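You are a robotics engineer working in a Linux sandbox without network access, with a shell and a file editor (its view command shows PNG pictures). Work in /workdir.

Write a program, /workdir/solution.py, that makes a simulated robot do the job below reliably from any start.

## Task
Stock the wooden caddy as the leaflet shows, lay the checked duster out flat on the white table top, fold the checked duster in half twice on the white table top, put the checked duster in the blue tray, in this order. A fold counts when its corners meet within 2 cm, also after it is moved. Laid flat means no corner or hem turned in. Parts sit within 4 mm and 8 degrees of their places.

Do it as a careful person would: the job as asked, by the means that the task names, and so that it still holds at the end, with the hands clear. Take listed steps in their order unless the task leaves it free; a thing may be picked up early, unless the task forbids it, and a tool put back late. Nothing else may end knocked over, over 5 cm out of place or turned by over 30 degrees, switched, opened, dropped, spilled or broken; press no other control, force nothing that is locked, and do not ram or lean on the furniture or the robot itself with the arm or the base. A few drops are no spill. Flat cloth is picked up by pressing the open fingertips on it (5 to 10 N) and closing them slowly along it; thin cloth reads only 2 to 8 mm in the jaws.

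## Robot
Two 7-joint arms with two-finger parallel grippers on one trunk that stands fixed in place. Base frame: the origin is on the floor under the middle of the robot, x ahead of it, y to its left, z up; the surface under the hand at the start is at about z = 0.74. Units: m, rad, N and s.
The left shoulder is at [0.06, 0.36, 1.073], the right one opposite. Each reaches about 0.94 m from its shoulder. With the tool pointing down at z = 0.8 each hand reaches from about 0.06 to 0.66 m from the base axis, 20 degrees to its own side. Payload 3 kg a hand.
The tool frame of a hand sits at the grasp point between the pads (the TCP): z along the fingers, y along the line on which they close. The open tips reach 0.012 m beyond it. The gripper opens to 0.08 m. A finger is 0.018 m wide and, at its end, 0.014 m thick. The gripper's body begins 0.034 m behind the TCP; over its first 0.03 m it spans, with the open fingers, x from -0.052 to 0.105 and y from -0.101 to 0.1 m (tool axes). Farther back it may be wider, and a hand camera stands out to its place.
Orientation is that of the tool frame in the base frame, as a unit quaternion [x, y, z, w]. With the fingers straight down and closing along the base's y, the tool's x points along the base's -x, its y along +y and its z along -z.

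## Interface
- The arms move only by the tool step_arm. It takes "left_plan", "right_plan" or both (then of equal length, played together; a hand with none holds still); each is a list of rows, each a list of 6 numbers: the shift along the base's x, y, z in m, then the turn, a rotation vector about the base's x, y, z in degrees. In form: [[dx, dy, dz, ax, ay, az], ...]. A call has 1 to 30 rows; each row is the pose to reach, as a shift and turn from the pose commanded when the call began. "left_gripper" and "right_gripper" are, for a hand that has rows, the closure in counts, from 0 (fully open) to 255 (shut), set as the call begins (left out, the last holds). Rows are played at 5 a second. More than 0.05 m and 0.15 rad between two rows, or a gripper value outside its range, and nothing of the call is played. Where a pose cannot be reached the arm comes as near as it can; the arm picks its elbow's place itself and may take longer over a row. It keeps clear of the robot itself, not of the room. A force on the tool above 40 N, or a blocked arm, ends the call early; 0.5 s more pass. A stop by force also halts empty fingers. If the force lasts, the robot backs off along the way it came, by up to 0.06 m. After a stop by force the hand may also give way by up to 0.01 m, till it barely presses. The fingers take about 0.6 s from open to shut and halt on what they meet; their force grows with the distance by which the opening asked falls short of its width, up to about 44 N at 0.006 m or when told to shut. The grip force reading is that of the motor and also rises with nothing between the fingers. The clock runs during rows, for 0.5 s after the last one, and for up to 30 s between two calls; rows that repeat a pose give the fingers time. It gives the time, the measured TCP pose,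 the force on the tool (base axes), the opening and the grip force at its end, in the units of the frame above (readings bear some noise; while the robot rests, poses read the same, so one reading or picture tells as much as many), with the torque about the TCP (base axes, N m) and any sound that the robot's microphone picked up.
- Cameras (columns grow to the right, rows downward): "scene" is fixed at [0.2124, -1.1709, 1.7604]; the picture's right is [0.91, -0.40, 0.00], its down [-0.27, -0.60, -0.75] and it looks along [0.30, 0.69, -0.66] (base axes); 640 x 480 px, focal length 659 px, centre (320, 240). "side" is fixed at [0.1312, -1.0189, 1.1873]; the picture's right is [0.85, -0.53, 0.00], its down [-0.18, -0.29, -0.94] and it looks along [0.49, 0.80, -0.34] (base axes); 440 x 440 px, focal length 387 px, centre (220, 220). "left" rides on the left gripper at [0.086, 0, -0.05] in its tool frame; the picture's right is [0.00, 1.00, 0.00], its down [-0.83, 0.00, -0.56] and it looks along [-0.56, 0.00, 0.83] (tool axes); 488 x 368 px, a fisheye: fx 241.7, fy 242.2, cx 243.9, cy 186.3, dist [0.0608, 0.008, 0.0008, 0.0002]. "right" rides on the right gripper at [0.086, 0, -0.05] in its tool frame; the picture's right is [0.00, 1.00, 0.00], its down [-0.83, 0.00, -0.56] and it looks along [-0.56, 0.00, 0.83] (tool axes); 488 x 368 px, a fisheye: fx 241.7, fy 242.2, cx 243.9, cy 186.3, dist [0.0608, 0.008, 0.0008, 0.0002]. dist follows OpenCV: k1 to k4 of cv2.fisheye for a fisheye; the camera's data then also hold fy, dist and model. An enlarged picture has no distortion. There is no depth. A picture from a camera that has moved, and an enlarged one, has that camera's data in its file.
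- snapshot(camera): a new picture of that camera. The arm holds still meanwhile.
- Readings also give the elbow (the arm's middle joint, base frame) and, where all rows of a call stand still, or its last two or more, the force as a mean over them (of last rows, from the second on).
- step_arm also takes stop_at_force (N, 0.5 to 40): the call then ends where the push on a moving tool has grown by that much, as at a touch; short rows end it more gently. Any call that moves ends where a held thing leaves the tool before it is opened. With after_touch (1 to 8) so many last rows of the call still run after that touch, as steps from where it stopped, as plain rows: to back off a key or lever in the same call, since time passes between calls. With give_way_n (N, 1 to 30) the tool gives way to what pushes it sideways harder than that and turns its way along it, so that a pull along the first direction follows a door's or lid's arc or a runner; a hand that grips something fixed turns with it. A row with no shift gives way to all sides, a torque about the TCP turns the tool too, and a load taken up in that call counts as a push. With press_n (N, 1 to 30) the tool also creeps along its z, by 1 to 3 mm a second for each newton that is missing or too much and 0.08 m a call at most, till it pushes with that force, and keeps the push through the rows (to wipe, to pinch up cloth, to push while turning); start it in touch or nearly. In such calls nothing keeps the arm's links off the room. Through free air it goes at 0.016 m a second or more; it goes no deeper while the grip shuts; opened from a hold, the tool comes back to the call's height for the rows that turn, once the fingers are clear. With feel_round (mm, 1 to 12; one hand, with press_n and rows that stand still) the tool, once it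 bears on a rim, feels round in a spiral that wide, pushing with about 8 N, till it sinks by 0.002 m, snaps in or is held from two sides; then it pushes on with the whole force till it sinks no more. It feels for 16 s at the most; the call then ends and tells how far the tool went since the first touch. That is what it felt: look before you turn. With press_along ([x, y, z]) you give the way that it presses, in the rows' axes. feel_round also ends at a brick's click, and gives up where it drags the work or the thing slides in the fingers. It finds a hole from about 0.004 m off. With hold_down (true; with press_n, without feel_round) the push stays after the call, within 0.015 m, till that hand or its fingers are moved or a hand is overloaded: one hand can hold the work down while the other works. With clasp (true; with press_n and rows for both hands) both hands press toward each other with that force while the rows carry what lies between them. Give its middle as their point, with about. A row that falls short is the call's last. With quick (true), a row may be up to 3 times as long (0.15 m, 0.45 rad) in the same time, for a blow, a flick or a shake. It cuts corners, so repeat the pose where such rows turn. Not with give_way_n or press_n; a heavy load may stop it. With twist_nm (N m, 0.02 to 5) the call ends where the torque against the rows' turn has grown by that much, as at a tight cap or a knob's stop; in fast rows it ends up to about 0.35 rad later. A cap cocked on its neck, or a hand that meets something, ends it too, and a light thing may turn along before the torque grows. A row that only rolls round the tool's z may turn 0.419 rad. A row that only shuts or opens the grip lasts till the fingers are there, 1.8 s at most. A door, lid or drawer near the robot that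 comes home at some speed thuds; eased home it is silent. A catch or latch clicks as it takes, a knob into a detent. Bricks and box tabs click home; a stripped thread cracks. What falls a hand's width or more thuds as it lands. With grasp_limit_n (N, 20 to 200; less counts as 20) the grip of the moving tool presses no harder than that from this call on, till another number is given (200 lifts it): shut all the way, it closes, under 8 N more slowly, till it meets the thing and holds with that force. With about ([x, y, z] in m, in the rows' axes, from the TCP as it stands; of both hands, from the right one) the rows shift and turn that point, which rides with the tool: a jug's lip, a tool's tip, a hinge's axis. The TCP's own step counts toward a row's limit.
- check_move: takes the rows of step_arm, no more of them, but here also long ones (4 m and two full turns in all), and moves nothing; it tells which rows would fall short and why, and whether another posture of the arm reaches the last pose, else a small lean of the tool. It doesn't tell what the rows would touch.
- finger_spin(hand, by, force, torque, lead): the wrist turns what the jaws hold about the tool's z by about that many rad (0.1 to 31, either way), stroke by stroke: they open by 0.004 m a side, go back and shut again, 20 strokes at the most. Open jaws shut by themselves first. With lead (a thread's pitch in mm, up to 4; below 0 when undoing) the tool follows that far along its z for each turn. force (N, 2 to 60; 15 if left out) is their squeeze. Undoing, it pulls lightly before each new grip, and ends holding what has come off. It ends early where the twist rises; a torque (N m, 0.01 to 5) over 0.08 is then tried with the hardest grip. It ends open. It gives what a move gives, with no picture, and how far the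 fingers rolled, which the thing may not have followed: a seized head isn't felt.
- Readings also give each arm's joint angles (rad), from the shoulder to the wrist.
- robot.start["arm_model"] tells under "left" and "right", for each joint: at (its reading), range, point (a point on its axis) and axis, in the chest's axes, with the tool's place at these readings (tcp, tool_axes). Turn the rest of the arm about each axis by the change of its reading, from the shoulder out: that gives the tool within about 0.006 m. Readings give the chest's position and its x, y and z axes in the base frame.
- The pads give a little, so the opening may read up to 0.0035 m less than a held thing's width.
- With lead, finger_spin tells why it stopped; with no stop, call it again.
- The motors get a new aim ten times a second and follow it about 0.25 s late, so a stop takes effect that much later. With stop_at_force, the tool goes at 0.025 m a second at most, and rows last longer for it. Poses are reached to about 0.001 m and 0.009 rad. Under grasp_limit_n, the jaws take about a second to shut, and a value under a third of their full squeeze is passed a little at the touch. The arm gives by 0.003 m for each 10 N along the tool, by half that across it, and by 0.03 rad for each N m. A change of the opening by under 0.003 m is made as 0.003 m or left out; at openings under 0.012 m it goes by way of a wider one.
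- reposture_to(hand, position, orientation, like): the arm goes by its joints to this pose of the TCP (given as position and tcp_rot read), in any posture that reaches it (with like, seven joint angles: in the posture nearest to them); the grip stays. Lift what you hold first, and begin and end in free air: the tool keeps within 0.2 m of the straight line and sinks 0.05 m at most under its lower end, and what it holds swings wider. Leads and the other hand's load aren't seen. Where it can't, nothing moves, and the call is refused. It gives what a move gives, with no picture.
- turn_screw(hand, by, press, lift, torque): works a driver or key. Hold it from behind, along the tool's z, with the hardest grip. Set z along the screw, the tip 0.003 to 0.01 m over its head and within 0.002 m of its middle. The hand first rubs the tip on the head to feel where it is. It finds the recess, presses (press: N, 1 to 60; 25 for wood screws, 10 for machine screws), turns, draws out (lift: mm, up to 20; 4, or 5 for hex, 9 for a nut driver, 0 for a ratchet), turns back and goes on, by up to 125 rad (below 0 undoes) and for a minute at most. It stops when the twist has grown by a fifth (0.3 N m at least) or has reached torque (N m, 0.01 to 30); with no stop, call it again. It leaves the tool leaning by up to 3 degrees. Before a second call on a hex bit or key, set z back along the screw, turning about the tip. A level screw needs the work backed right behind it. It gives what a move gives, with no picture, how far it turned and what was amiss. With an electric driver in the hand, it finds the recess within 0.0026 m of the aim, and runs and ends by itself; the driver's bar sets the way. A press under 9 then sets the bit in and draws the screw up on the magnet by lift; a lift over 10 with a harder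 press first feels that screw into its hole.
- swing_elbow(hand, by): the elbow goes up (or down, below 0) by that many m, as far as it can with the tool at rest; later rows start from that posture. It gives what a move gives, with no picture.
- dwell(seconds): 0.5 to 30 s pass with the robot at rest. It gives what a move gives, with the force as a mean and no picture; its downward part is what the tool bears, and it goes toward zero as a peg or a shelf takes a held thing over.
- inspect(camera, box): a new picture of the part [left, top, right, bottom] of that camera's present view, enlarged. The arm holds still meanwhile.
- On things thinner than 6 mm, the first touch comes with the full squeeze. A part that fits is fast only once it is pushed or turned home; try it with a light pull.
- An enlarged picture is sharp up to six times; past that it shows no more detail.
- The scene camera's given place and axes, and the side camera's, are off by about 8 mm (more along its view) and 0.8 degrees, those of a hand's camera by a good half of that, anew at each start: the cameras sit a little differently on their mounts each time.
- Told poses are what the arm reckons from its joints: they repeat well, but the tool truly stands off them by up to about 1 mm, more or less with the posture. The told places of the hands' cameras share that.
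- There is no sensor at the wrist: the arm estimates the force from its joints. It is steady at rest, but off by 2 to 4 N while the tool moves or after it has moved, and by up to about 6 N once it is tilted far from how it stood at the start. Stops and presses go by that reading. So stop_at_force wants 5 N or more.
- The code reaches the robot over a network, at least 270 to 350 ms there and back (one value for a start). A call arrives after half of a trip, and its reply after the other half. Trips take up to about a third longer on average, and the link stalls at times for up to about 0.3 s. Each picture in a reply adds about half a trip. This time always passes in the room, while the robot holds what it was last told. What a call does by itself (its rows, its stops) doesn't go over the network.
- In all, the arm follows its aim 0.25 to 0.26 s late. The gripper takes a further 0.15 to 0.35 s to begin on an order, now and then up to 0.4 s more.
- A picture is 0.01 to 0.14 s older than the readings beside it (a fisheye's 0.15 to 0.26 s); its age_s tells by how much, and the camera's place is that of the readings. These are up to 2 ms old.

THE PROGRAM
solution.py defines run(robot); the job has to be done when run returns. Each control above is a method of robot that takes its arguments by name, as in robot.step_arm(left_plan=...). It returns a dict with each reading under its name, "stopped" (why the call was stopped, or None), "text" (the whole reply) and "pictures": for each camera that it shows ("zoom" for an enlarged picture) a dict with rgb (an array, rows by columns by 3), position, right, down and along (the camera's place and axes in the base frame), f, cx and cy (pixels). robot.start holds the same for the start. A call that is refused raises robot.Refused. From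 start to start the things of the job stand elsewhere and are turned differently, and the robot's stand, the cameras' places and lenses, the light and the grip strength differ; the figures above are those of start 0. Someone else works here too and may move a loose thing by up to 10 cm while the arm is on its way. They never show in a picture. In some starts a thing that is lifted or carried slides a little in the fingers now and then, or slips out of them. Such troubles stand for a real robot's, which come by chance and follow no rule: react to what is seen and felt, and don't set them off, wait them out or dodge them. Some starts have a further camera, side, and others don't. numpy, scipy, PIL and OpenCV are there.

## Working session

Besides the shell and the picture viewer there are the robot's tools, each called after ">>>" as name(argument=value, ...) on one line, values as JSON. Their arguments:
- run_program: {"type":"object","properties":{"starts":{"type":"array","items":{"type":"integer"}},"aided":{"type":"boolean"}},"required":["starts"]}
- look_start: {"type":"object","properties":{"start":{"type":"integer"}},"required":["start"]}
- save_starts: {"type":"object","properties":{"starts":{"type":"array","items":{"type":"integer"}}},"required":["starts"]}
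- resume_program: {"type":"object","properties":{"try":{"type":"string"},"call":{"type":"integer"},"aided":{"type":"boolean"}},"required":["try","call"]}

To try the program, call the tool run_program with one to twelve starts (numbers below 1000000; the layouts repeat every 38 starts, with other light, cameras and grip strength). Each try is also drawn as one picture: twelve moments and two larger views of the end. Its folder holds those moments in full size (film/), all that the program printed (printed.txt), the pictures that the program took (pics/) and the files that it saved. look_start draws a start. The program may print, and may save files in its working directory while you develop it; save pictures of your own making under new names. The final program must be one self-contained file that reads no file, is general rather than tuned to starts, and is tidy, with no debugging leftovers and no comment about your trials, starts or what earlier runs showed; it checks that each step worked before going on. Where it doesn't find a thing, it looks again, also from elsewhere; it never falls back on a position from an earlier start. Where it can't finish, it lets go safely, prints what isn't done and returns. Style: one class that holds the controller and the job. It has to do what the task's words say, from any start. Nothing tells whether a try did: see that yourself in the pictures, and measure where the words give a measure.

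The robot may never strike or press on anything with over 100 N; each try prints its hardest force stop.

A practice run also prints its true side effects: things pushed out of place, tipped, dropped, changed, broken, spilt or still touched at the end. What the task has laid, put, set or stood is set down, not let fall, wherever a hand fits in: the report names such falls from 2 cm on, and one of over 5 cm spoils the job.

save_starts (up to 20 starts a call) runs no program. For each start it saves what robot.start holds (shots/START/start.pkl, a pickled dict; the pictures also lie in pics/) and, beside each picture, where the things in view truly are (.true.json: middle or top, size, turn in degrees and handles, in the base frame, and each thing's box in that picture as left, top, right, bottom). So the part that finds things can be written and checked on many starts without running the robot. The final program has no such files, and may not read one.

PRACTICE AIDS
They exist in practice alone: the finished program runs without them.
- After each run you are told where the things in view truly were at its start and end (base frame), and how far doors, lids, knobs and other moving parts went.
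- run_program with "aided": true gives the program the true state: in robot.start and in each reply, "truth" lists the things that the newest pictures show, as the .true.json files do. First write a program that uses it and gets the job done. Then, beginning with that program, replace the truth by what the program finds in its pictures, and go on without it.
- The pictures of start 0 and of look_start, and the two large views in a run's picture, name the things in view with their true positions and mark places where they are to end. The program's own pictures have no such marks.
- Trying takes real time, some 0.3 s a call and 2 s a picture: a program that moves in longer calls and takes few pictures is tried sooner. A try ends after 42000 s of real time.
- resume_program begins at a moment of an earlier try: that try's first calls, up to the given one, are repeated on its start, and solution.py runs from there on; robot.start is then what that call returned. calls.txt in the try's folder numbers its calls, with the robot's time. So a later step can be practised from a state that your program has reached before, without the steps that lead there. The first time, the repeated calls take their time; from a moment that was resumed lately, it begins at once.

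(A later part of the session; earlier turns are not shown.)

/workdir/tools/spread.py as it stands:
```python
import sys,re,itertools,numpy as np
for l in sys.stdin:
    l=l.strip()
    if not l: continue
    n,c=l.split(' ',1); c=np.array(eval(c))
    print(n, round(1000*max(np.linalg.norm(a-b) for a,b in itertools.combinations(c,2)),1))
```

View /workdir/runs/124_start333/film/11_1442s.png

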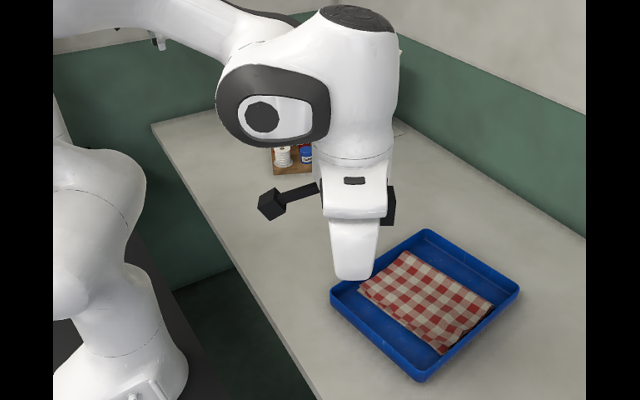

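>>> run_program(starts=[341,342,343,344,345,346,347,348,349,350,351,353])

```text
start 341: the program ran to its end; ended at 1668 s after 698 calls; force stops 0; side effects: none; picture: runs/125_start341/film.png
truly, at the start (base frame, m): wooden caddy middle [0.785, 0.134, 0.78], turned -91.0 degrees; white sleeving spool middle [0.503, 0.088, 0.762], turned -7.0 degrees; red sleeving spool middle [0.612, 0.519, 0.762], turned -142.0 degrees; yellow sleeving spool middle [0.586, 0.089, 0.762], turned -106.0 degrees; green sleeving spool middle [0.768, 0.453, 0.762], turned -103.0 degrees; blue terminal pot middle [0.661, 0.102, 0.764], turned 102.0 degrees; red terminal pot middle [0.534, 0.349, 0.764], turned -58.0 degrees; yellow terminal pot middle [0.72, 0.357, 0.764], turned 21.0 degrees; amber tape roll middle [0.516, 0.441, 0.749], turned 140.0 degrees; amber tape roll middle [0.52, 0.197, 0.749], turned 21.0 degrees; amber tape roll middle [0.638, 0.357, 0.749], turned -83.0 degrees; checked duster middle [0.714, -0.112, 0.77], its own corners [[0.595, -0.062, 0.746], [0.703, -0.109, 0.741], [0.808, -0.111, 0.741], [0.67, -0.133, 0.819]], 15% lying open; tray top [0.633, -0.541, 0.744], turned -66.0 degrees
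truly, at the end (base frame, m): wooden caddy middle [0.787, 0.136, 0.78], turned -91.0 degrees; white sleeving spool middle [0.825, 0.229, 0.78], turned 12.0 degrees; red sleeving spool middle [0.824, 0.166, 0.78], turned 88.0 degrees; yellow sleeving spool middle [0.821, 0.106, 0.78], turned 163.0 degrees; green sleeving spool middle [0.82, 0.044, 0.78], turned -114.0 degrees; blue terminal pot middle [0.761, 0.229, 0.77], turned 114.0 degrees; red terminal pot middle [0.76, 0.174, 0.77], turned -89.0 degrees; yellow terminal pot middle [0.759, 0.118, 0.77], turned 31.0 degrees; amber tape roll middle [0.752, 0.049, 0.805], turned 100.0 degrees; amber tape roll middle [0.753, 0.05, 0.767], turned 14.0 degrees; amber tape roll middle [0.753, 0.049, 0.786], turned -93.0 degrees; checked duster middle [0.635, -0.539, 0.748], its own corners [[0.618, -0.663, 0.754], [0.605, -0.655, 0.745], [0.605, -0.661, 0.753], [0.609, -0.663, 0.753]], 27% lying open; white table top top [0.781, -0.126, 0.74], turned -90.0 degrees; tray top [0.631, -0.541, 0.744], turned -67.0 degrees; blue tray middle [0.631, -0.541, 0.757], turned -67.0 degrees
Trouble with the amber tape roll: stopped (left hand): the held thing left the tool; the commanded pose is now the measured one

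start 342: the program ran to its end; ended at 2675 s after 1118 calls; force stops 0; side effects: none; picture: runs/125_start342/film.png
truly, at the start (base frame, m): wooden caddy middle [0.66, 0.216, 0.78], turned -86.0 degrees; white sleeving spool middle [0.523, 0.24, 0.762], turned -17.0 degrees; red sleeving spool middle [0.424, 0.304, 0.762], turned -158.0 degrees; yellow sleeving spool middle [0.492, 0.041, 0.762], turned -63.0 degrees; green sleeving spool middle [0.713, 0.41, 0.762], turned 6.0 degrees; blue terminal pot middle [0.446, 0.237, 0.764], turned -117.0 degrees; red terminal pot middle [0.526, 0.165, 0.764], turned -179.0 degrees; yellow terminal pot middle [0.65, 0.507, 0.764], turned 78.0 degrees; amber tape roll middle [0.53, 0.38, 0.749], turned -110.0 degrees; amber tape roll middle [0.468, 0.496, 0.749], turned 65.0 degrees; amber tape roll middle [0.574, 0.499, 0.749], turned 162.0 degrees; checked duster middle [0.627, -0.164, 0.765], its own corners [[0.549, -0.064, 0.743], [0.617, -0.151, 0.741], [0.72, -0.239, 0.741], [0.623, -0.098, 0.775]], 17% lying open; white table top top [0.723, -0.097, 0.74], turned -88.0 degrees; tray top [0.619, -0.489, 0.744], turned -104.0 degrees
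truly, at the end (base frame, m): wooden caddy middle [0.661, 0.214, 0.78], turned -88.0 degrees; white sleeving spool middle [0.692, 0.308, 0.78], turned -170.0 degrees; red sleeving spool middle [0.694, 0.246, 0.78], turned -160.0 degrees; yellow sleeving spool middle [0.697, 0.186, 0.78], turned -105.0 degrees; green sleeving spool middle [0.701, 0.124, 0.78], turned -25.0 degrees; blue terminal pot middle [0.629, 0.305, 0.77], turned 164.0 degrees; red terminal pot middle [0.631, 0.251, 0.77], turned -159.0 degrees; yellow terminal pot middle [0.634, 0.195, 0.77], turned 61.0 degrees; amber tape roll middle [0.633, 0.126, 0.767], turned -140.0 degrees; amber tape roll middle [0.633, 0.124, 0.786], turned -50.0 degrees; amber tape roll middle [0.633, 0.125, 0.805], turned 52.0 degrees; checked duster middle [0.622, -0.49, 0.748], its own corners [[0.525, -0.559, 0.749], [0.528, -0.557, 0.753], [0.534, -0.585, 0.747], [0.526, -0.58, 0.748]], 27% lying open; white table top top [0.723, -0.097, 0.74], turned -88.0 degrees; tray top [0.616, -0.495, 0.744], turned -103.0 degrees; blue tray middle [0.616, -0.495, 0.757], turned -103.0 degrees
Trouble with the white spool: stopped in row 5 (left hand): the held thing left the tool; the commanded pose is now the measured one
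Trouble with the yellow pot: stopped in row 5 (left hand): the held thing left the tool; the commanded pose is now the measured one
Trouble with the yellow pot: stopped in row 5 (left hand): the held thing left the tool; the commanded pose is now the measured one
Trouble with the duster: its corners do not meet

start 343: the program ran to its end; ended at 1278 s after 559 calls; force stops 0; side effects: none; picture: runs/125_start343/film.png
truly, at the start (base frame, m): wooden caddy middle [0.748, 0.236, 0.78], turned 76.0 degrees; white sleeving spool middle [0.554, 0.506, 0.762], turned 127.0 degrees; red sleeving spool middle [0.744, 0.442, 0.762], turned -60.0 degrees; yellow sleeving spool middle [0.618, 0.288, 0.762], turned -131.0 degrees; green sleeving spool middle [0.652, 0.484, 0.762], turned 44.0 degrees; blue terminal pot middle [0.59, 0.214, 0.764], turned 10.0 degrees; red terminal pot middle [0.598, 0.036, 0.764], turned -86.0 degrees; yellow terminal pot middle [0.877, 0.49, 0.764], turned 155.0 degrees; amber tape roll middle [0.519, 0.108, 0.749], turned -40.0 degrees; amber tape roll middle [0.583, 0.406, 0.749], turned 106.0 degrees; amber tape roll middle [0.875, 0.399, 0.749], turned 94.0 degrees; checked duster middle [0.687, -0.141, 0.766], its own corners [[0.574, -0.076, 0.741], [0.688, -0.132, 0.741], [0.79, -0.191, 0.741], [0.66, -0.113, 0.805]], 17% lying open; white table top top [0.73, -0.124, 0.74], turned -100.0 degrees; tray top [0.639, -0.534, 0.744], turned -87.0 degrees
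truly, at the end (base frame, m): wooden caddy middle [0.749, 0.24, 0.78], turned 72.0 degrees; white sleeving spool middle [0.686, 0.164, 0.78], turned 82.0 degrees; red sleeving spool middle [0.706, 0.222, 0.78], turned -84.0 degrees; yellow sleeving spool middle [0.725, 0.281, 0.78], turned -134.0 degrees; green sleeving spool middle [0.745, 0.339, 0.78], turned 9.0 degrees; blue terminal pot middle [0.746, 0.143, 0.77], turned 10.0 degrees; red terminal pot middle [0.764, 0.196, 0.77], turned 134.0 degrees; yellow terminal pot middle [0.78, 0.249, 0.77], turned -174.0 degrees; amber tape roll middle [0.807, 0.313, 0.767], turned -10.0 degrees; amber tape roll middle [0.807, 0.314, 0.786], turned 86.0 degrees; amber tape roll middle [0.806, 0.313, 0.805], turned 84.0 degrees; checked duster middle [0.642, -0.534, 0.747], its own corners [[0.568, -0.637, 0.746], [0.569, -0.637, 0.748], [0.58, -0.642, 0.752], [0.574, -0.636, 0.745]], 27% lying open; white table top top [0.73, -0.124, 0.74], turned -100.0 degrees; tray top [0.64, -0.537, 0.744], turned -86.0 degrees; blue tray middle [0.64, -0.537, 0.757], turned -86.0 degrees
Trouble with the green spool: the fingers did not close on it

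start 344: the program ran to its end; ended at 1257 s after 541 calls; force stops 0; side effects: none; picture: runs/125_start344/film.png
truly, at the start (base frame, m): wooden caddy middle [0.654, 0.505, 0.78], turned -78.0 degrees; white sleeving spool middle [0.438, 0.516, 0.762], turned -82.0 degrees; red sleeving spool middle [0.506, 0.689, 0.762], turned -5.0 degrees; yellow sleeving spool middle [0.484, 0.337, 0.762], turned 147.0 degrees; green sleeving spool middle [0.64, 0.674, 0.762], turned -92.0 degrees; blue terminal pot middle [0.64, 0.25, 0.764], turned -131.0 degrees; red terminal pot middle [0.447, 0.443, 0.764], turned -82.0 degrees; yellow terminal pot middle [0.745, 0.616, 0.764], turned -55.0 degrees; amber tape roll middle [0.373, 0.582, 0.749], turned -9.0 degrees; amber tape roll middle [0.5, 0.611, 0.749], turned 97.0 degrees; amber tape roll middle [0.526, 0.471, 0.749], turned 26.0 degrees; checked duster middle [0.682, 0.139, 0.765], its own corners [[0.568, 0.217, 0.741], [0.648, 0.15, 0.741], [0.817, 0.047, 0.743], [0.631, 0.051, 0.741]], 21% lying open; white table top top [0.785, 0.116, 0.74], turned -78.0 degrees; tray top [0.754, -0.284, 0.744], turned -69.0 degrees; blue tray middle [0.754, -0.284, 0.757], turned -69.0 degrees
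truly, at the end (base frame, m): wooden caddy middle [0.654, 0.506, 0.78], turned -78.0 degrees; white sleeving spool middle [0.67, 0.604, 0.78], turned -82.0 degrees; red sleeving spool middle [0.682, 0.544, 0.78], turned -135.0 degrees; yellow sleeving spool middle [0.696, 0.483, 0.78], turned 177.0 degrees; green sleeving spool middle [0.71, 0.421, 0.78], turned -111.0 degrees; blue terminal pot middle [0.608, 0.591, 0.77], turned -91.0 degrees; red terminal pot middle [0.619, 0.536, 0.77], turned -163.0 degrees; yellow terminal pot middle [0.631, 0.482, 0.77], turned 15.0 degrees; amber tape roll middle [0.642, 0.414, 0.805], turned -39.0 degrees; amber tape roll middle [0.642, 0.414, 0.786], turned 77.0 degrees; amber tape roll middle [0.641, 0.413, 0.767], turned 16.0 degrees; checked duster middle [0.753, -0.28, 0.748], its own corners [[0.708, -0.396, 0.745], [0.718, -0.398, 0.752], [0.722, -0.4, 0.752], [0.718, -0.398, 0.745]], 26% lying open; white table top top [0.785, 0.116, 0.74], turned -78.0 degrees; tray top [0.753, -0.281, 0.744], turned -70.0 degrees

start 345: the program ran to its end; ended at 1222 s after 535 calls; force stops 0; side effects: none; picture: runs/125_start345/film.png
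truly, at the start (base frame, m): wooden caddy middle [0.77, 0.295, 0.78], turned -77.0 degrees; white sleeving spool middle [0.597, 0.316, 0.762], turned 39.0 degrees; red sleeving spool middle [0.595, 0.246, 0.762], turned -169.0 degrees; yellow sleeving spool middle [0.52, 0.25, 0.762], turned -145.0 degrees; green sleeving spool middle [0.514, 0.089, 0.762], turned 141.0 degrees; blue terminal pot middle [0.473, 0.459, 0.764], turned -149.0 degrees; red terminal pot middle [0.566, 0.536, 0.764], turned -137.0 degrees; yellow terminal pot middle [0.776, 0.52, 0.764], turned -85.0 degrees; amber tape roll middle [0.511, 0.367, 0.749], turned 25.0 degrees; amber tape roll middle [0.706, 0.097, 0.749], turned -170.0 degrees; amber tape roll middle [0.599, 0.428, 0.749], turned -87.0 degrees; checked duster middle [0.78, -0.117, 0.768], its own corners [[0.665, -0.076, 0.752], [0.767, -0.114, 0.741], [0.893, -0.146, 0.741], [0.738, -0.144, 0.782]], 15% lying open; white table top top [0.8, -0.071, 0.74], turned -86.0 degrees; tray top [0.686, -0.467, 0.744], turned -56.0 degrees; blue tray middle [0.686, -0.467, 0.757], turned -56.0 degrees; caddy leaflet middle [0.979, 0.343, 0.873], turned -85.0 degrees
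truly, at the end (base frame, m): wooden caddy middle [0.771, 0.296, 0.78], turned -77.0 degrees; white sleeving spool middle [0.784, 0.394, 0.78], turned 49.0 degrees; red sleeving spool middle [0.798, 0.334, 0.78], turned -159.0 degrees; yellow sleeving spool middle [0.812, 0.274, 0.78], turned -75.0 degrees; green sleeving spool middle [0.827, 0.214, 0.78], turned 161.0 degrees; blue terminal pot middle [0.722, 0.381, 0.77], turned 152.0 degrees; red terminal pot middle [0.736, 0.326, 0.77], turned -158.0 degrees; yellow terminal pot middle [0.749, 0.271, 0.77], turned -125.0 degrees; amber tape roll middle [0.761, 0.202, 0.786], turned 15.0 degrees; amber tape roll middle [0.761, 0.202, 0.767], turned -160.0 degrees; amber tape roll middle [0.761, 0.201, 0.805], turned -107.0 degrees; checked duster middle [0.686, -0.468, 0.748], its own corners [[0.678, -0.594, 0.746], [0.68, -0.592, 0.748], [0.682, -0.591, 0.752], [0.682, -0.591, 0.745]], 26% lying open; white table top top [0.8, -0.071, 0.74], turned -86.0 degrees; tray top [0.684, -0.464, 0.744], turned -54.0 degrees
Trouble with the blue pot: the fingers did not close on it

start 346: the program ran to its end; ended at 1790 s after 759 calls; force stops 0; side effects: none; picture: runs/125_start346/film.png
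truly, at the start (base frame, m): wooden caddy middle [0.71, 0.28, 0.78], turned -77.0 degrees; white sleeving spool middle [0.645, 0.461, 0.762], turned -78.0 degrees; red sleeving spool middle [0.581, 0.239, 0.762], turned 105.0 degrees; yellow sleeving spool middle [0.466, 0.168, 0.762], turned -119.0 degrees; green sleeving spool middle [0.636, 0.05, 0.762], turned 36.0 degrees; blue terminal pot middle [0.454, 0.331, 0.764], turned -94.0 degrees; red terminal pot middle [0.431, 0.261, 0.764], turned -104.0 degrees; yellow terminal pot middle [0.671, 0.54, 0.764], turned 45.0 degrees; amber tape roll middle [0.461, 0.46, 0.749], turned 32.0 degrees; amber tape roll middle [0.54, 0.341, 0.749], turned -106.0 degrees; amber tape roll middle [0.499, 0.553, 0.749], turned 45.0 degrees; checked duster middle [0.678, -0.124, 0.765], its own corners [[0.548, -0.073, 0.741], [0.634, -0.125, 0.741], [0.799, -0.21, 0.741], [0.631, -0.151, 0.779]], 19% lying open; white table top top [0.77, -0.078, 0.74], turned -88.0 degrees; tray top [0.744, -0.513, 0.744], turned -90.0 degrees
truly, at the end (base frame, m): wooden caddy middle [0.71, 0.275, 0.78], turned -78.0 degrees; white sleeving spool middle [0.726, 0.372, 0.78], turned -86.0 degrees; red sleeving spool middle [0.738, 0.312, 0.78], turned 114.0 degrees; yellow sleeving spool middle [0.751, 0.252, 0.78], turned -40.0 degrees; green sleeving spool middle [0.765, 0.191, 0.78], turned 55.0 degrees; blue terminal pot middle [0.663, 0.359, 0.77], turned -94.0 degrees; red terminal pot middle [0.676, 0.304, 0.77], turned -175.0 degrees; yellow terminal pot middle [0.687, 0.251, 0.77], turned -33.0 degrees; amber tape roll middle [0.698, 0.181, 0.786], turned -89.0 degrees; amber tape roll middle [0.698, 0.18, 0.767], turned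 -146.0 degrees; amber tape roll middle [0.697, 0.18, 0.805], turned 5.0 degrees; checked duster middle [0.74, -0.513, 0.747], its own corners [[0.671, -0.621, 0.746], [0.672, -0.618, 0.749], [0.681, -0.616, 0.751], [0.672, -0.614, 0.745]], 26% lying open; white table top top [0.77, -0.078, 0.74], turned -88.0 degrees; tray top [0.748, -0.516, 0.744], turned -91.0 degrees
Trouble with the white spool: the fingers did not close on it
Trouble with the yellow pot: stopped (left hand): the held thing left the tool; the commanded pose is now the measured one
Trouble with the amber tape roll: stopped in row 4 (left hand): the held thing left the tool; the commanded pose is now the measured one

start 347: the program ran to its end; ended at 1026 s after 462 calls; force stops 0; side effects: sk cloth on the floor; picture: runs/125_start347/film.png
truly, at the start (base frame, m): wooden caddy middle [0.595, 0.379, 0.78], turned -82.0 degrees; white sleeving spool middle [0.334, 0.579, 0.762], turned -145.0 degrees; red sleeving spool middle [0.449, 0.473, 0.762], turned 17.0 degrees; yellow sleeving spool middle [0.45, 0.156, 0.762], turned 157.0 degrees; green sleeving spool middle [0.614, 0.159, 0.762], turned -115.0 degrees; blue terminal pot middle [0.708, 0.396, 0.764], turned 133.0 degrees; red terminal pot middle [0.387, 0.356, 0.764], turned -95.0 degrees; yellow terminal pot middle [0.577, 0.635, 0.764], turned -25.0 degrees; amber tape roll middle [0.343, 0.493, 0.749], turned 33.0 degrees; amber tape roll middle [0.439, 0.281, 0.749], turned -18.0 degrees; amber tape roll middle [0.466, 0.561, 0.749], turned -126.0 degrees; checked duster middle [0.554, -0.072, 0.763], its own corners [[0.478, 0.021, 0.748], [0.55, -0.041, 0.741], [0.649, -0.096, 0.741], [0.51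, -0.114, 0.748]], 18% lying open; white table top top [0.704, -0.002, 0.74], turned -83.0 degrees; tray top [0.678, -0.404, 0.744], turned -59.0 degrees
truly, at the end (base frame, m): wooden caddy middle [0.595, 0.373, 0.78], turned -83.0 degrees; white sleeving spool middle [0.62, 0.468, 0.78], turned -176.0 degrees; red sleeving spool middle [0.626, 0.408, 0.78], turned 7.0 degrees; yellow sleeving spool middle [0.633, 0.347, 0.78], turned 126.0 degrees; green sleeving spool middle [0.641, 0.286, 0.78], turned -106.0 degrees; blue terminal pot middle [0.556, 0.461, 0.77], turned 124.0 degrees; red terminal pot middle [0.562, 0.406, 0.77], turned -77.0 degrees; yellow terminal pot middle [0.57, 0.351, 0.77], turned -136.0 degrees; amber tape roll middle [0.573, 0.282, 0.805], turned -36.0 degrees; amber tape roll middle [0.574, 0.282, 0.767], turned -18.0 degrees; amber tape roll middle [0.574, 0.282, 0.786], turned -136.0 degrees; checked duster middle [0.374, -0.105, 0.012], its own corners [[0.277, 0.012, 0.001], [0.31, 0.089, 0.001], [0.383, -0.29, 0.001], [0.466, -0.288, 0.001]], 28% lying open; white table top top [0.704, -0.002, 0.74], turned -83.0 degrees; tray top [0.679, -0.404, 0.744], turned -59.0 degrees
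Trouble in laying the duster out: it is not in the fingers
Not done: laying the duster flat, folding it twice, putting it in the tray, drawing the tray back (the duster was not found)

start 348: the program ran to its end; ended at 1439 s after 615 calls; force stops 0; side effects: none; picture: runs/125_start348/film.png
truly, at the start (base frame, m): wooden caddy middle [0.797, 0.242, 0.78], turned -114.0 degrees; white sleeving spool middle [0.643, 0.431, 0.762], turned 37.0 degrees; red sleeving spool middle [0.745, 0.462, 0.762], turned 94.0 degrees; yellow sleeving spool middle [0.65, 0.327, 0.762], turned 153.0 degrees; green sleeving spool middle [0.518, 0.115, 0.762], turned -50.0 degrees; blue terminal pot middle [0.597, 0.028, 0.764], turned -111.0 degrees; red terminal pot middle [0.58, 0.345, 0.764], turned 80.0 degrees; yellow terminal pot middle [0.594, 0.519, 0.764], turned 92.0 degrees; amber tape roll middle [0.663, 0.513, 0.749], turned -104.0 degrees; amber tape roll middle [0.524, 0.45, 0.749], turned 89.0 degrees; amber tape roll middle [0.869, 0.447, 0.749], turned -120.0 degrees; checked duster middle [0.609, -0.221, 0.764], its own corners [[0.525, -0.134, 0.748], [0.611, -0.207, 0.741], [0.711, -0.264, 0.741], [0.538, -0.256, 0.741]], 19% lying open; white table top top [0.724, -0.159, 0.74], turned -101.0 degrees; tray top [0.526, -0.473, 0.744], turned -91.0 degrees; blue tray middle [0.526, -0.473, 0.757], turned -91.0 degrees
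truly, at the end (base frame, m): wooden caddy middle [0.799, 0.24, 0.78], turned -114.0 degrees; white sleeving spool middle [0.871, 0.31, 0.78], turned -14.0 degrees; red sleeving spool middle [0.844, 0.253, 0.78], turned 114.0 degrees; yellow sleeving spool middle [0.819, 0.197, 0.78], turned 92.0 degrees; green sleeving spool middle [0.793, 0.142, 0.78], turned -3.0 degrees; blue terminal pot middle [0.812, 0.336, 0.77], turned -71.0 degrees; red terminal pot middle [0.789, 0.285, 0.77], turned 59.0 degrees; yellow terminal pot middle [0.766, 0.234, 0.77], turned -29.0 degrees; amber tape roll middle [0.734, 0.172, 0.786], turned -154.0 degrees; amber tape roll middle [0.735, 0.173, 0.767], turned 59.0 degrees; amber tape roll middle [0.734, 0.172, 0.805], turned -140.0 degrees; checked duster middle [0.528, -0.477, 0.748], its own corners [[0.45, -0.568, 0.757], [0.444, -0.569, 0.745], [0.445, -0.566, 0.75], [0.446, -0.574, 0.751]], 26% lying open; white table top top [0.724, -0.159, 0.74], turned -101.0 degrees; tray top [0.529, -0.471, 0.744], turned -92.0 degrees; blue tray middle [0.529, -0.471, 0.757], turned -92.0 degrees

start 349: the program ran to its end; ended at 7922 s after 3207 calls; force stops 0; side effects: none; picture: runs/125_start349/film.png
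truly, at the start (base frame, m): wooden caddy middle [0.658, 0.233, 0.78], turned -88.0 degrees; white sleeving spool middle [0.446, 0.36, 0.762], turned -26.0 degrees; red sleeving spool middle [0.519, 0.507, 0.762], turned -55.0 degrees; yellow sleeving spool middle [0.618, 0.416, 0.762], turned -67.0 degrees; green sleeving spool middle [0.533, 0.19, 0.762], turned -51.0 degrees; blue terminal pot middle [0.461, -0.034, 0.764], turned -15.0 degrees; red terminal pot middle [0.422, 0.135, 0.764], turned 44.0 degrees; yellow terminal pot middle [0.766, 0.27, 0.764], turned 89.0 degrees; amber tape roll middle [0.43, 0.451, 0.749], turned -128.0 degrees; amber tape roll middle [0.43, 0.243, 0.749], turned -121.0 degrees; amber tape roll middle [0.622, 0.499, 0.749], turned 105.0 degrees; checked duster middle [0.657, -0.17, 0.767], its own corners [[0.571, -0.063, 0.747], [0.622, -0.144, 0.741], [0.764, -0.259, 0.741], [0.597, -0.243, 0.741]], 19% lying open; white table top top [0.709, -0.137, 0.74], turned -92.0 degrees; tray top [0.552, -0.502, 0.744], turned -106.0 degrees; caddy leaflet middle [0.936, 0.277, 0.873], turned -93.0 degrees
truly, at the end (base frame, m): wooden caddy middle [0.658, 0.232, 0.78], turned -88.0 degrees; white sleeving spool middle [0.69, 0.327, 0.78], turned -25.0 degrees; red sleeving spool middle [0.692, 0.266, 0.78], turned 166.0 degrees; yellow sleeving spool middle [0.695, 0.204, 0.78], turned -147.0 degrees; green sleeving spool middle [0.697, 0.141, 0.78], turned -61.0 degrees; blue terminal pot middle [0.627, 0.324, 0.77], turned 15.0 degrees; red terminal pot middle [0.629, 0.268, 0.77], turned 37.0 degrees; yellow terminal pot middle [0.631, 0.213, 0.77], turned 149.0 degrees; amber tape roll middle [0.631, 0.144, 0.786],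 turned -148.0 degrees; amber tape roll middle [0.63, 0.144, 0.767], turned -121.0 degrees; amber tape roll middle [0.631, 0.143, 0.805], turned -5.0 degrees; checked duster middle [0.552, -0.506, 0.749], its own corners [[0.461, -0.56, 0.755], [0.456, -0.581, 0.751], [0.454, -0.579, 0.75], [0.458, -0.575, 0.758]], 26% lying open; white table top top [0.709, -0.137, 0.74], turned -92.0 degrees; tray top [0.547, -0.503, 0.744], turned -105.0 degrees; blue tray middle [0.547, -0.503, 0.757], turned -105.0 degrees
Trouble with the red pot: the fingers did not close on it
Trouble with the duster: its corners do not meet
Trouble with the duster: its corners are not where they belong
Trouble with the duster: its corners are not where they belong

start 350: the program ran to its end; ended at 1285 s after 543 calls; force stops 0; side effects: none; picture: runs/125_start350/film.png
truly, at the start (base frame, m): wooden caddy middle [0.833, 0.377, 0.78], turned -88.0 degrees; white sleeving spool middle [0.665, 0.324, 0.762], turned 6.0 degrees; red sleeving spool middle [0.596, 0.502, 0.762], turned 113.0 degrees; yellow sleeving spool middle [0.744, 0.133, 0.762], turned -32.0 degrees; green sleeving spool middle [0.582, 0.264, 0.762], turned -50.0 degrees; blue terminal pot middle [0.689, 0.522, 0.764], turned 171.0 degrees; red terminal pot middle [0.553, 0.357, 0.764], turned -72.0 degrees; yellow terminal pot middle [0.795, 0.557, 0.764], turned -36.0 degrees; amber tape roll middle [0.605, 0.587, 0.749], turned -20.0 degrees; amber tape roll middle [0.71, 0.441, 0.749], turned -99.0 degrees; amber tape roll middle [0.703, 0.595, 0.749], turned 70.0 degrees; checked duster middle [0.68, -0.085, 0.766], its own corners [[0.563, -0.041, 0.744], [0.648, -0.094, 0.741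], [0.797, -0.149, 0.741], [0.618, -0.128, 0.755]], 18% lying open; white table top top [0.829, -0.048, 0.74], turned -93.0 degrees; tray top [0.767, -0.503, 0.744], turned -75.0 degrees
truly, at the end (base frame, m): wooden caddy middle [0.833, 0.374, 0.78], turned -89.0 degrees; white sleeving spool middle [0.868, 0.467, 0.78], turned 36.0 degrees; red sleeving spool middle [0.869, 0.405, 0.78], turned 131.0 degrees; yellow sleeving spool middle [0.87, 0.344, 0.78], turned 57.0 degrees; green sleeving spool middle [0.871, 0.282, 0.78], turned -11.0 degrees; blue terminal pot middle [0.803, 0.466, 0.77], turned 160.0 degrees; red terminal pot middle [0.805, 0.41, 0.77], turned -153.0 degrees; yellow terminal pot middle [0.806, 0.354, 0.77], turned -87.0 degrees; amber tape roll middle [0.803, 0.284, 0.786], turned -66.0 degrees; amber tape roll middle [0.803, 0.285, 0.767], turned -109.0 degrees; amber tape roll middle [0.804, 0.285, 0.805], turned 33.0 degrees; checked duster middle [0.767, -0.501, 0.747], its own corners [[0.711, -0.611, 0.752], [0.709, -0.609, 0.745], [0.702, -0.607, 0.746], [0.704, -0.608, 0.748]], 27% lying open; white table top top [0.829, -0.048, 0.74], turned -93.0 degrees; tray top [0.765, -0.493, 0.744], turned -78.0 degrees

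start 351: the program ran to its end; ended at 1610 s after 674 calls; force stops 0; side effects: none; picture: runs/125_start351/film.png
truly, at the start (base frame, m): wooden caddy middle [0.754, 0.421, 0.78], turned -100.0 degrees; white sleeving spool middle [0.493, 0.24, 0.762], turned 59.0 degrees; red sleeving spool middle [0.796, 0.601, 0.762], turned -95.0 degrees; yellow sleeving spool middle [0.563, 0.366, 0.762], turned -11.0 degrees; green sleeving spool middle [0.821, 0.662, 0.762], turned 83.0 degrees; blue terminal pot middle [0.582, 0.149, 0.764], turned -54.0 degrees; red terminal pot middle [0.607, 0.231, 0.764], turned -29.0 degrees; yellow terminal pot middle [0.646, 0.518, 0.764], turned -71.0 degrees; amber tape roll middle [0.547, 0.494, 0.749], turned 128.0 degrees; amber tape roll middle [0.699, 0.629, 0.749], turned 83.0 degrees; amber tape roll middle [0.559, 0.646, 0.749], turned 144.0 degrees; checked duster middle [0.671, -0.024, 0.767], its own corners [[0.57, 0.008, 0.741], [0.669, -0.025, 0.741], [0.791, -0.048, 0.741], [0.625, -0.053, 0.761]], 16% lying open; white table top top [0.734, 0.011, 0.74], turned -100.0 degrees; tray top [0.637, -0.398, 0.744], turned -128.0 degrees
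truly, at the end (base frame, m): wooden caddy middle [0.754, 0.418, 0.78], turned -100.0 degrees; white sleeving spool middle [0.806, 0.503, 0.78], turned 90.0 degrees; red sleeving spool middle [0.795, 0.442, 0.78], turned -105.0 degrees; yellow sleeving spool middle [0.785, 0.382, 0.78], turned -11.0 degrees; green sleeving spool middle [0.774, 0.32, 0.78], turned -140.0 degrees; blue terminal pot middle [0.743, 0.515, 0.77], turned 76.0 degrees; red terminal pot middle [0.734, 0.46, 0.77], turned 72.0 degrees; yellow terminal pot middle [0.724, 0.404, 0.77], turned 159.0 degrees; amber tape roll middle [0.708, 0.336, 0.767], turned 119.0 degrees; amber tape roll middle [0.708, 0.336, 0.805], turned -17.0 degrees; amber tape roll middle [0.708, 0.336, 0.786], turned 94.0 degrees; checked duster middle [0.639, -0.404, 0.748], its own corners [[0.514, -0.43, 0.749], [0.52, -0.423, 0.748], [0.518, -0.434, 0.745], [0.519, -0.434, 0.751]], 27% lying open; white table top top [0.734, 0.011, 0.74], turned -100.0 degrees; tray top [0.636, -0.399, 0.744], turned -127.0 degrees; blue tray middle [0.636, -0.399, 0.757], turned -127.0 degrees

start 353: the program ran to its end; ended at 1463 s after 620 calls; force stops 0; side effects: none; picture: runs/125_start353/film.png
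truly, at the start (base frame, m): wooden caddy middle [0.779, 0.224, 0.78], turned -102.0 degrees; white sleeving spool middle [0.577, 0.057, 0.762], turned -6.0 degrees; red sleeving spool middle [0.61, 0.481, 0.762], turned -44.0 degrees; yellow sleeving spool middle [0.674, 0.006, 0.762], turned -72.0 degrees; green sleeving spool middle [0.654, 0.227, 0.762], turned 42.0 degrees; blue terminal pot middle [0.67, 0.367, 0.764], turned -173.0 degrees; red terminal pot middle [0.55, -0.035, 0.764], turned -30.0 degrees; yellow terminal pot middle [0.952, 0.383, 0.764], turned -26.0 degrees; amber tape roll middle [0.566, 0.387, 0.749], turned -111.0 degrees; amber tape roll middle [0.719, 0.479, 0.749], turned 133.0 degrees; amber tape roll middle [0.838, 0.441, 0.749], turned -42.0 degrees; checked duster middle [0.679, -0.175, 0.759], its own corners [[0.597, -0.076, 0.741], [0.677, -0.158, 0.741], [0.773, -0.209, 0.741], [0.633, -0.199, 0.756]], 21% lying open; white table top top [0.756, -0.18, 0.74], turned -101.0 degrees; tray top [0.546, -0.57, 0.744], turned -112.0 degrees; blue tray middle [0.546, -0.57, 0.757], turned -112.0 degrees
truly, at the end (base frame, m): wooden caddy middle [0.783, 0.221, 0.78], turned -105.0 degrees; white sleeving spool middle [0.841, 0.3, 0.78], turned 12.0 degrees; red sleeving spool middle [0.825, 0.241, 0.78], turned -16.0 degrees; yellow sleeving spool middle [0.809, 0.182, 0.78], turned -85.0 degrees; green sleeving spool middle [0.793, 0.123, 0.78], turned 20.0 degrees; blue terminal pot middle [0.779, 0.317, 0.77], turned -173.0 degrees; red terminal pot middle [0.765, 0.263, 0.77], turned -20.0 degrees; yellow terminal pot middle [0.75, 0.209, 0.77], turned -36.0 degrees; amber tape roll middle [0.728, 0.144, 0.767],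 turned -130.0 degrees; amber tape roll middle [0.73, 0.142, 0.786], turned 5.0 degrees; amber tape roll middle [0.729, 0.142, 0.805], turned -72.0 degrees; checked duster middle [0.551, -0.567, 0.748], its own corners [[0.44, -0.627, 0.751], [0.44, -0.625, 0.746], [0.447, -0.634, 0.747], [0.446, -0.621, 0.751]], 26% lying open; white table top top [0.756, -0.18, 0.74], turned -101.0 degrees; tray top [0.55, -0.566, 0.744], turned -112.0 degrees; blue tray middle [0.55, -0.566, 0.757], turned -112.0 degrees
Trouble with the yellow pot: the fingers did not close on it
```

```bash
cd /workdir && cp solution.py solution_125.py && cp -r src src_125 && python3 tools/spread.py <<'EOF'
341 [[0.618, -0.663, 0.754], [0.605, -0.655, 0.745], [0.605, -0.661, 0.753], [0.609, -0.663, 0.753]]
342 [[0.525, -0.559, 0.749], [0.528, -0.557, 0.753], [0.534, -0.585, 0.747], [0.526, -0.58, 0.748]]
343 [[0.568, -0.637, 0.746], [0.569, -0.637, 0.748], [0.58, -0.642, 0.752], [0.574, -0.636, 0.745]]
344 [[0.708, -0.396, 0.745], [0.718, -0.398, 0.752], [0.722, -0.4, 0.752], [0.718, -0.398, 0.745]]
345 [[0.678, -0.594, 0.746], [0.68, -0.592, 0.748], [0.682, -0.591, 0.752], [0.682, -0.591, 0.745]]
346 [[0.671, -0.621, 0.746], [0.672, -0.618, 0.749], [0.681, -0.616, 0.751], [0.672, -0.614, 0.745]]
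348 [[0.45, -0.568, 0.757], [0.444, -0.569, 0.745], [0.445, -0.566, 0.75], [0.446, -0.574, 0.751]]
349 [[0.461, -0.56, 0.755], [0.456, -0.581, 0.751], [0.454, -0.579, 0.75], [0.458, -0.575, 0.758]]
350 [[0.711, -0.611, 0.752], [0.709, -0.609, 0.745], [0.702, -0.607, 0.746], [0.704, -0.608, 0.748]]
351 [[0.514, -0.43, 0.749], [0.52, -0.423, 0.748], [0.518, -0.434, 0.745], [0.519, -0.434, 0.751]]
353 [[0.44, -0.627, 0.751], [0.44, -0.625, 0.746], [0.447, -0.634, 0.747], [0.446, -0.621, 0.751]]
EOF
ls runs/125_start347 runs/125_start347/pics | tail -40; tail -60 runs/125_start347/calls.txt | cut -c1-220
```

```text
341 17.7
342 29.3
343 14.3
344 16.2
345 7.8
346 12.2
348 13.5
349 22.0
350 11.5
351 11.6
353 13.6
459_right.json
459_right.png
461_right.json
461_right.png
465_left.json
465_left.png
467_left.json
467_left.png
470_right.json
470_right.png
473_right.json
473_right.png
475_right.json
475_right.png
478_left.json
478_left.png
480_left.json
480_left.png
483_right.json
483_right.png
486_right.json
486_right.png
489_right.json
489_right.png
492_left.json
492_left.png
494_left.json
494_left.png
497_right.json
497_right.png
499_right.json
499_right.png
501_right.json
501_right.png
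504_left.json
504_left.png
506_left.json
506_left.png
517_right.json
517_right.png
399 903.1 s snapshot
400 906.2 s reposture_to
401 908.6 s reposture_to
402 908.9 s snapshot
403 912.0 s reposture_to
404 912.4 s snapshot
405 916.2 s reposture_to
406 919.1 s reposture_to
407 919.6 s snapshot
408 922.6 s reposture_to
409 923.0 s snapshot
410 925.8 s reposture_to
411 928.8 s reposture_to
412 929.2 s snapshot
413 933.0 s reposture_to
414 935.3 s reposture_to
415 935.9 s snapshot
416 939.2 s reposture_to
417 939.6 s snapshot
418 943.5 s reposture_to
419 946.7 s reposture_to
420 947.1 s snapshot
421 949.4 s reposture_to
422 949.8 s snapshot
423 952.2 s reposture_to
424 956.9 s reposture_to
425 957.2 s snapshot
426 960.9 s reposture_to
427 964.3 s reposture_to
428 964.7 s snapshot
429 967.3 s reposture_to
430 967.6 s snapshot
431 971.4 s reposture_to
432 973.9 s reposture_to
433 974.4 s snapshot
434 976.7 s reposture_to
435 977.1 s snapshot
436 980.0 s reposture_to
437 982.7 s reposture_to
438 983.1 s snapshot
439 988.0 s reposture_to
440 988.4 s snapshot
441 991.5 s reposture_to
442 991.9 s snapshot
443 995.7 s reposture_to
444 998.1 s reposture_to
445 998.5 s snapshot
446 1000.8 s reposture_to
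447 1001.2 s snapshot
448 1003.7 s reposture_to
449 1007.4 s reposture_to
450 1008.8 s step_arm
451 1011.2 s step_arm
452 1013.2 s step_arm
453 1015.6 s step_arm
454 1017.0 s step_arm
455 1018.7 s step_arm
456 1021.9 s reposture_to
457 1022.3 s snapshot
458 1026.1 s reposture_to
```

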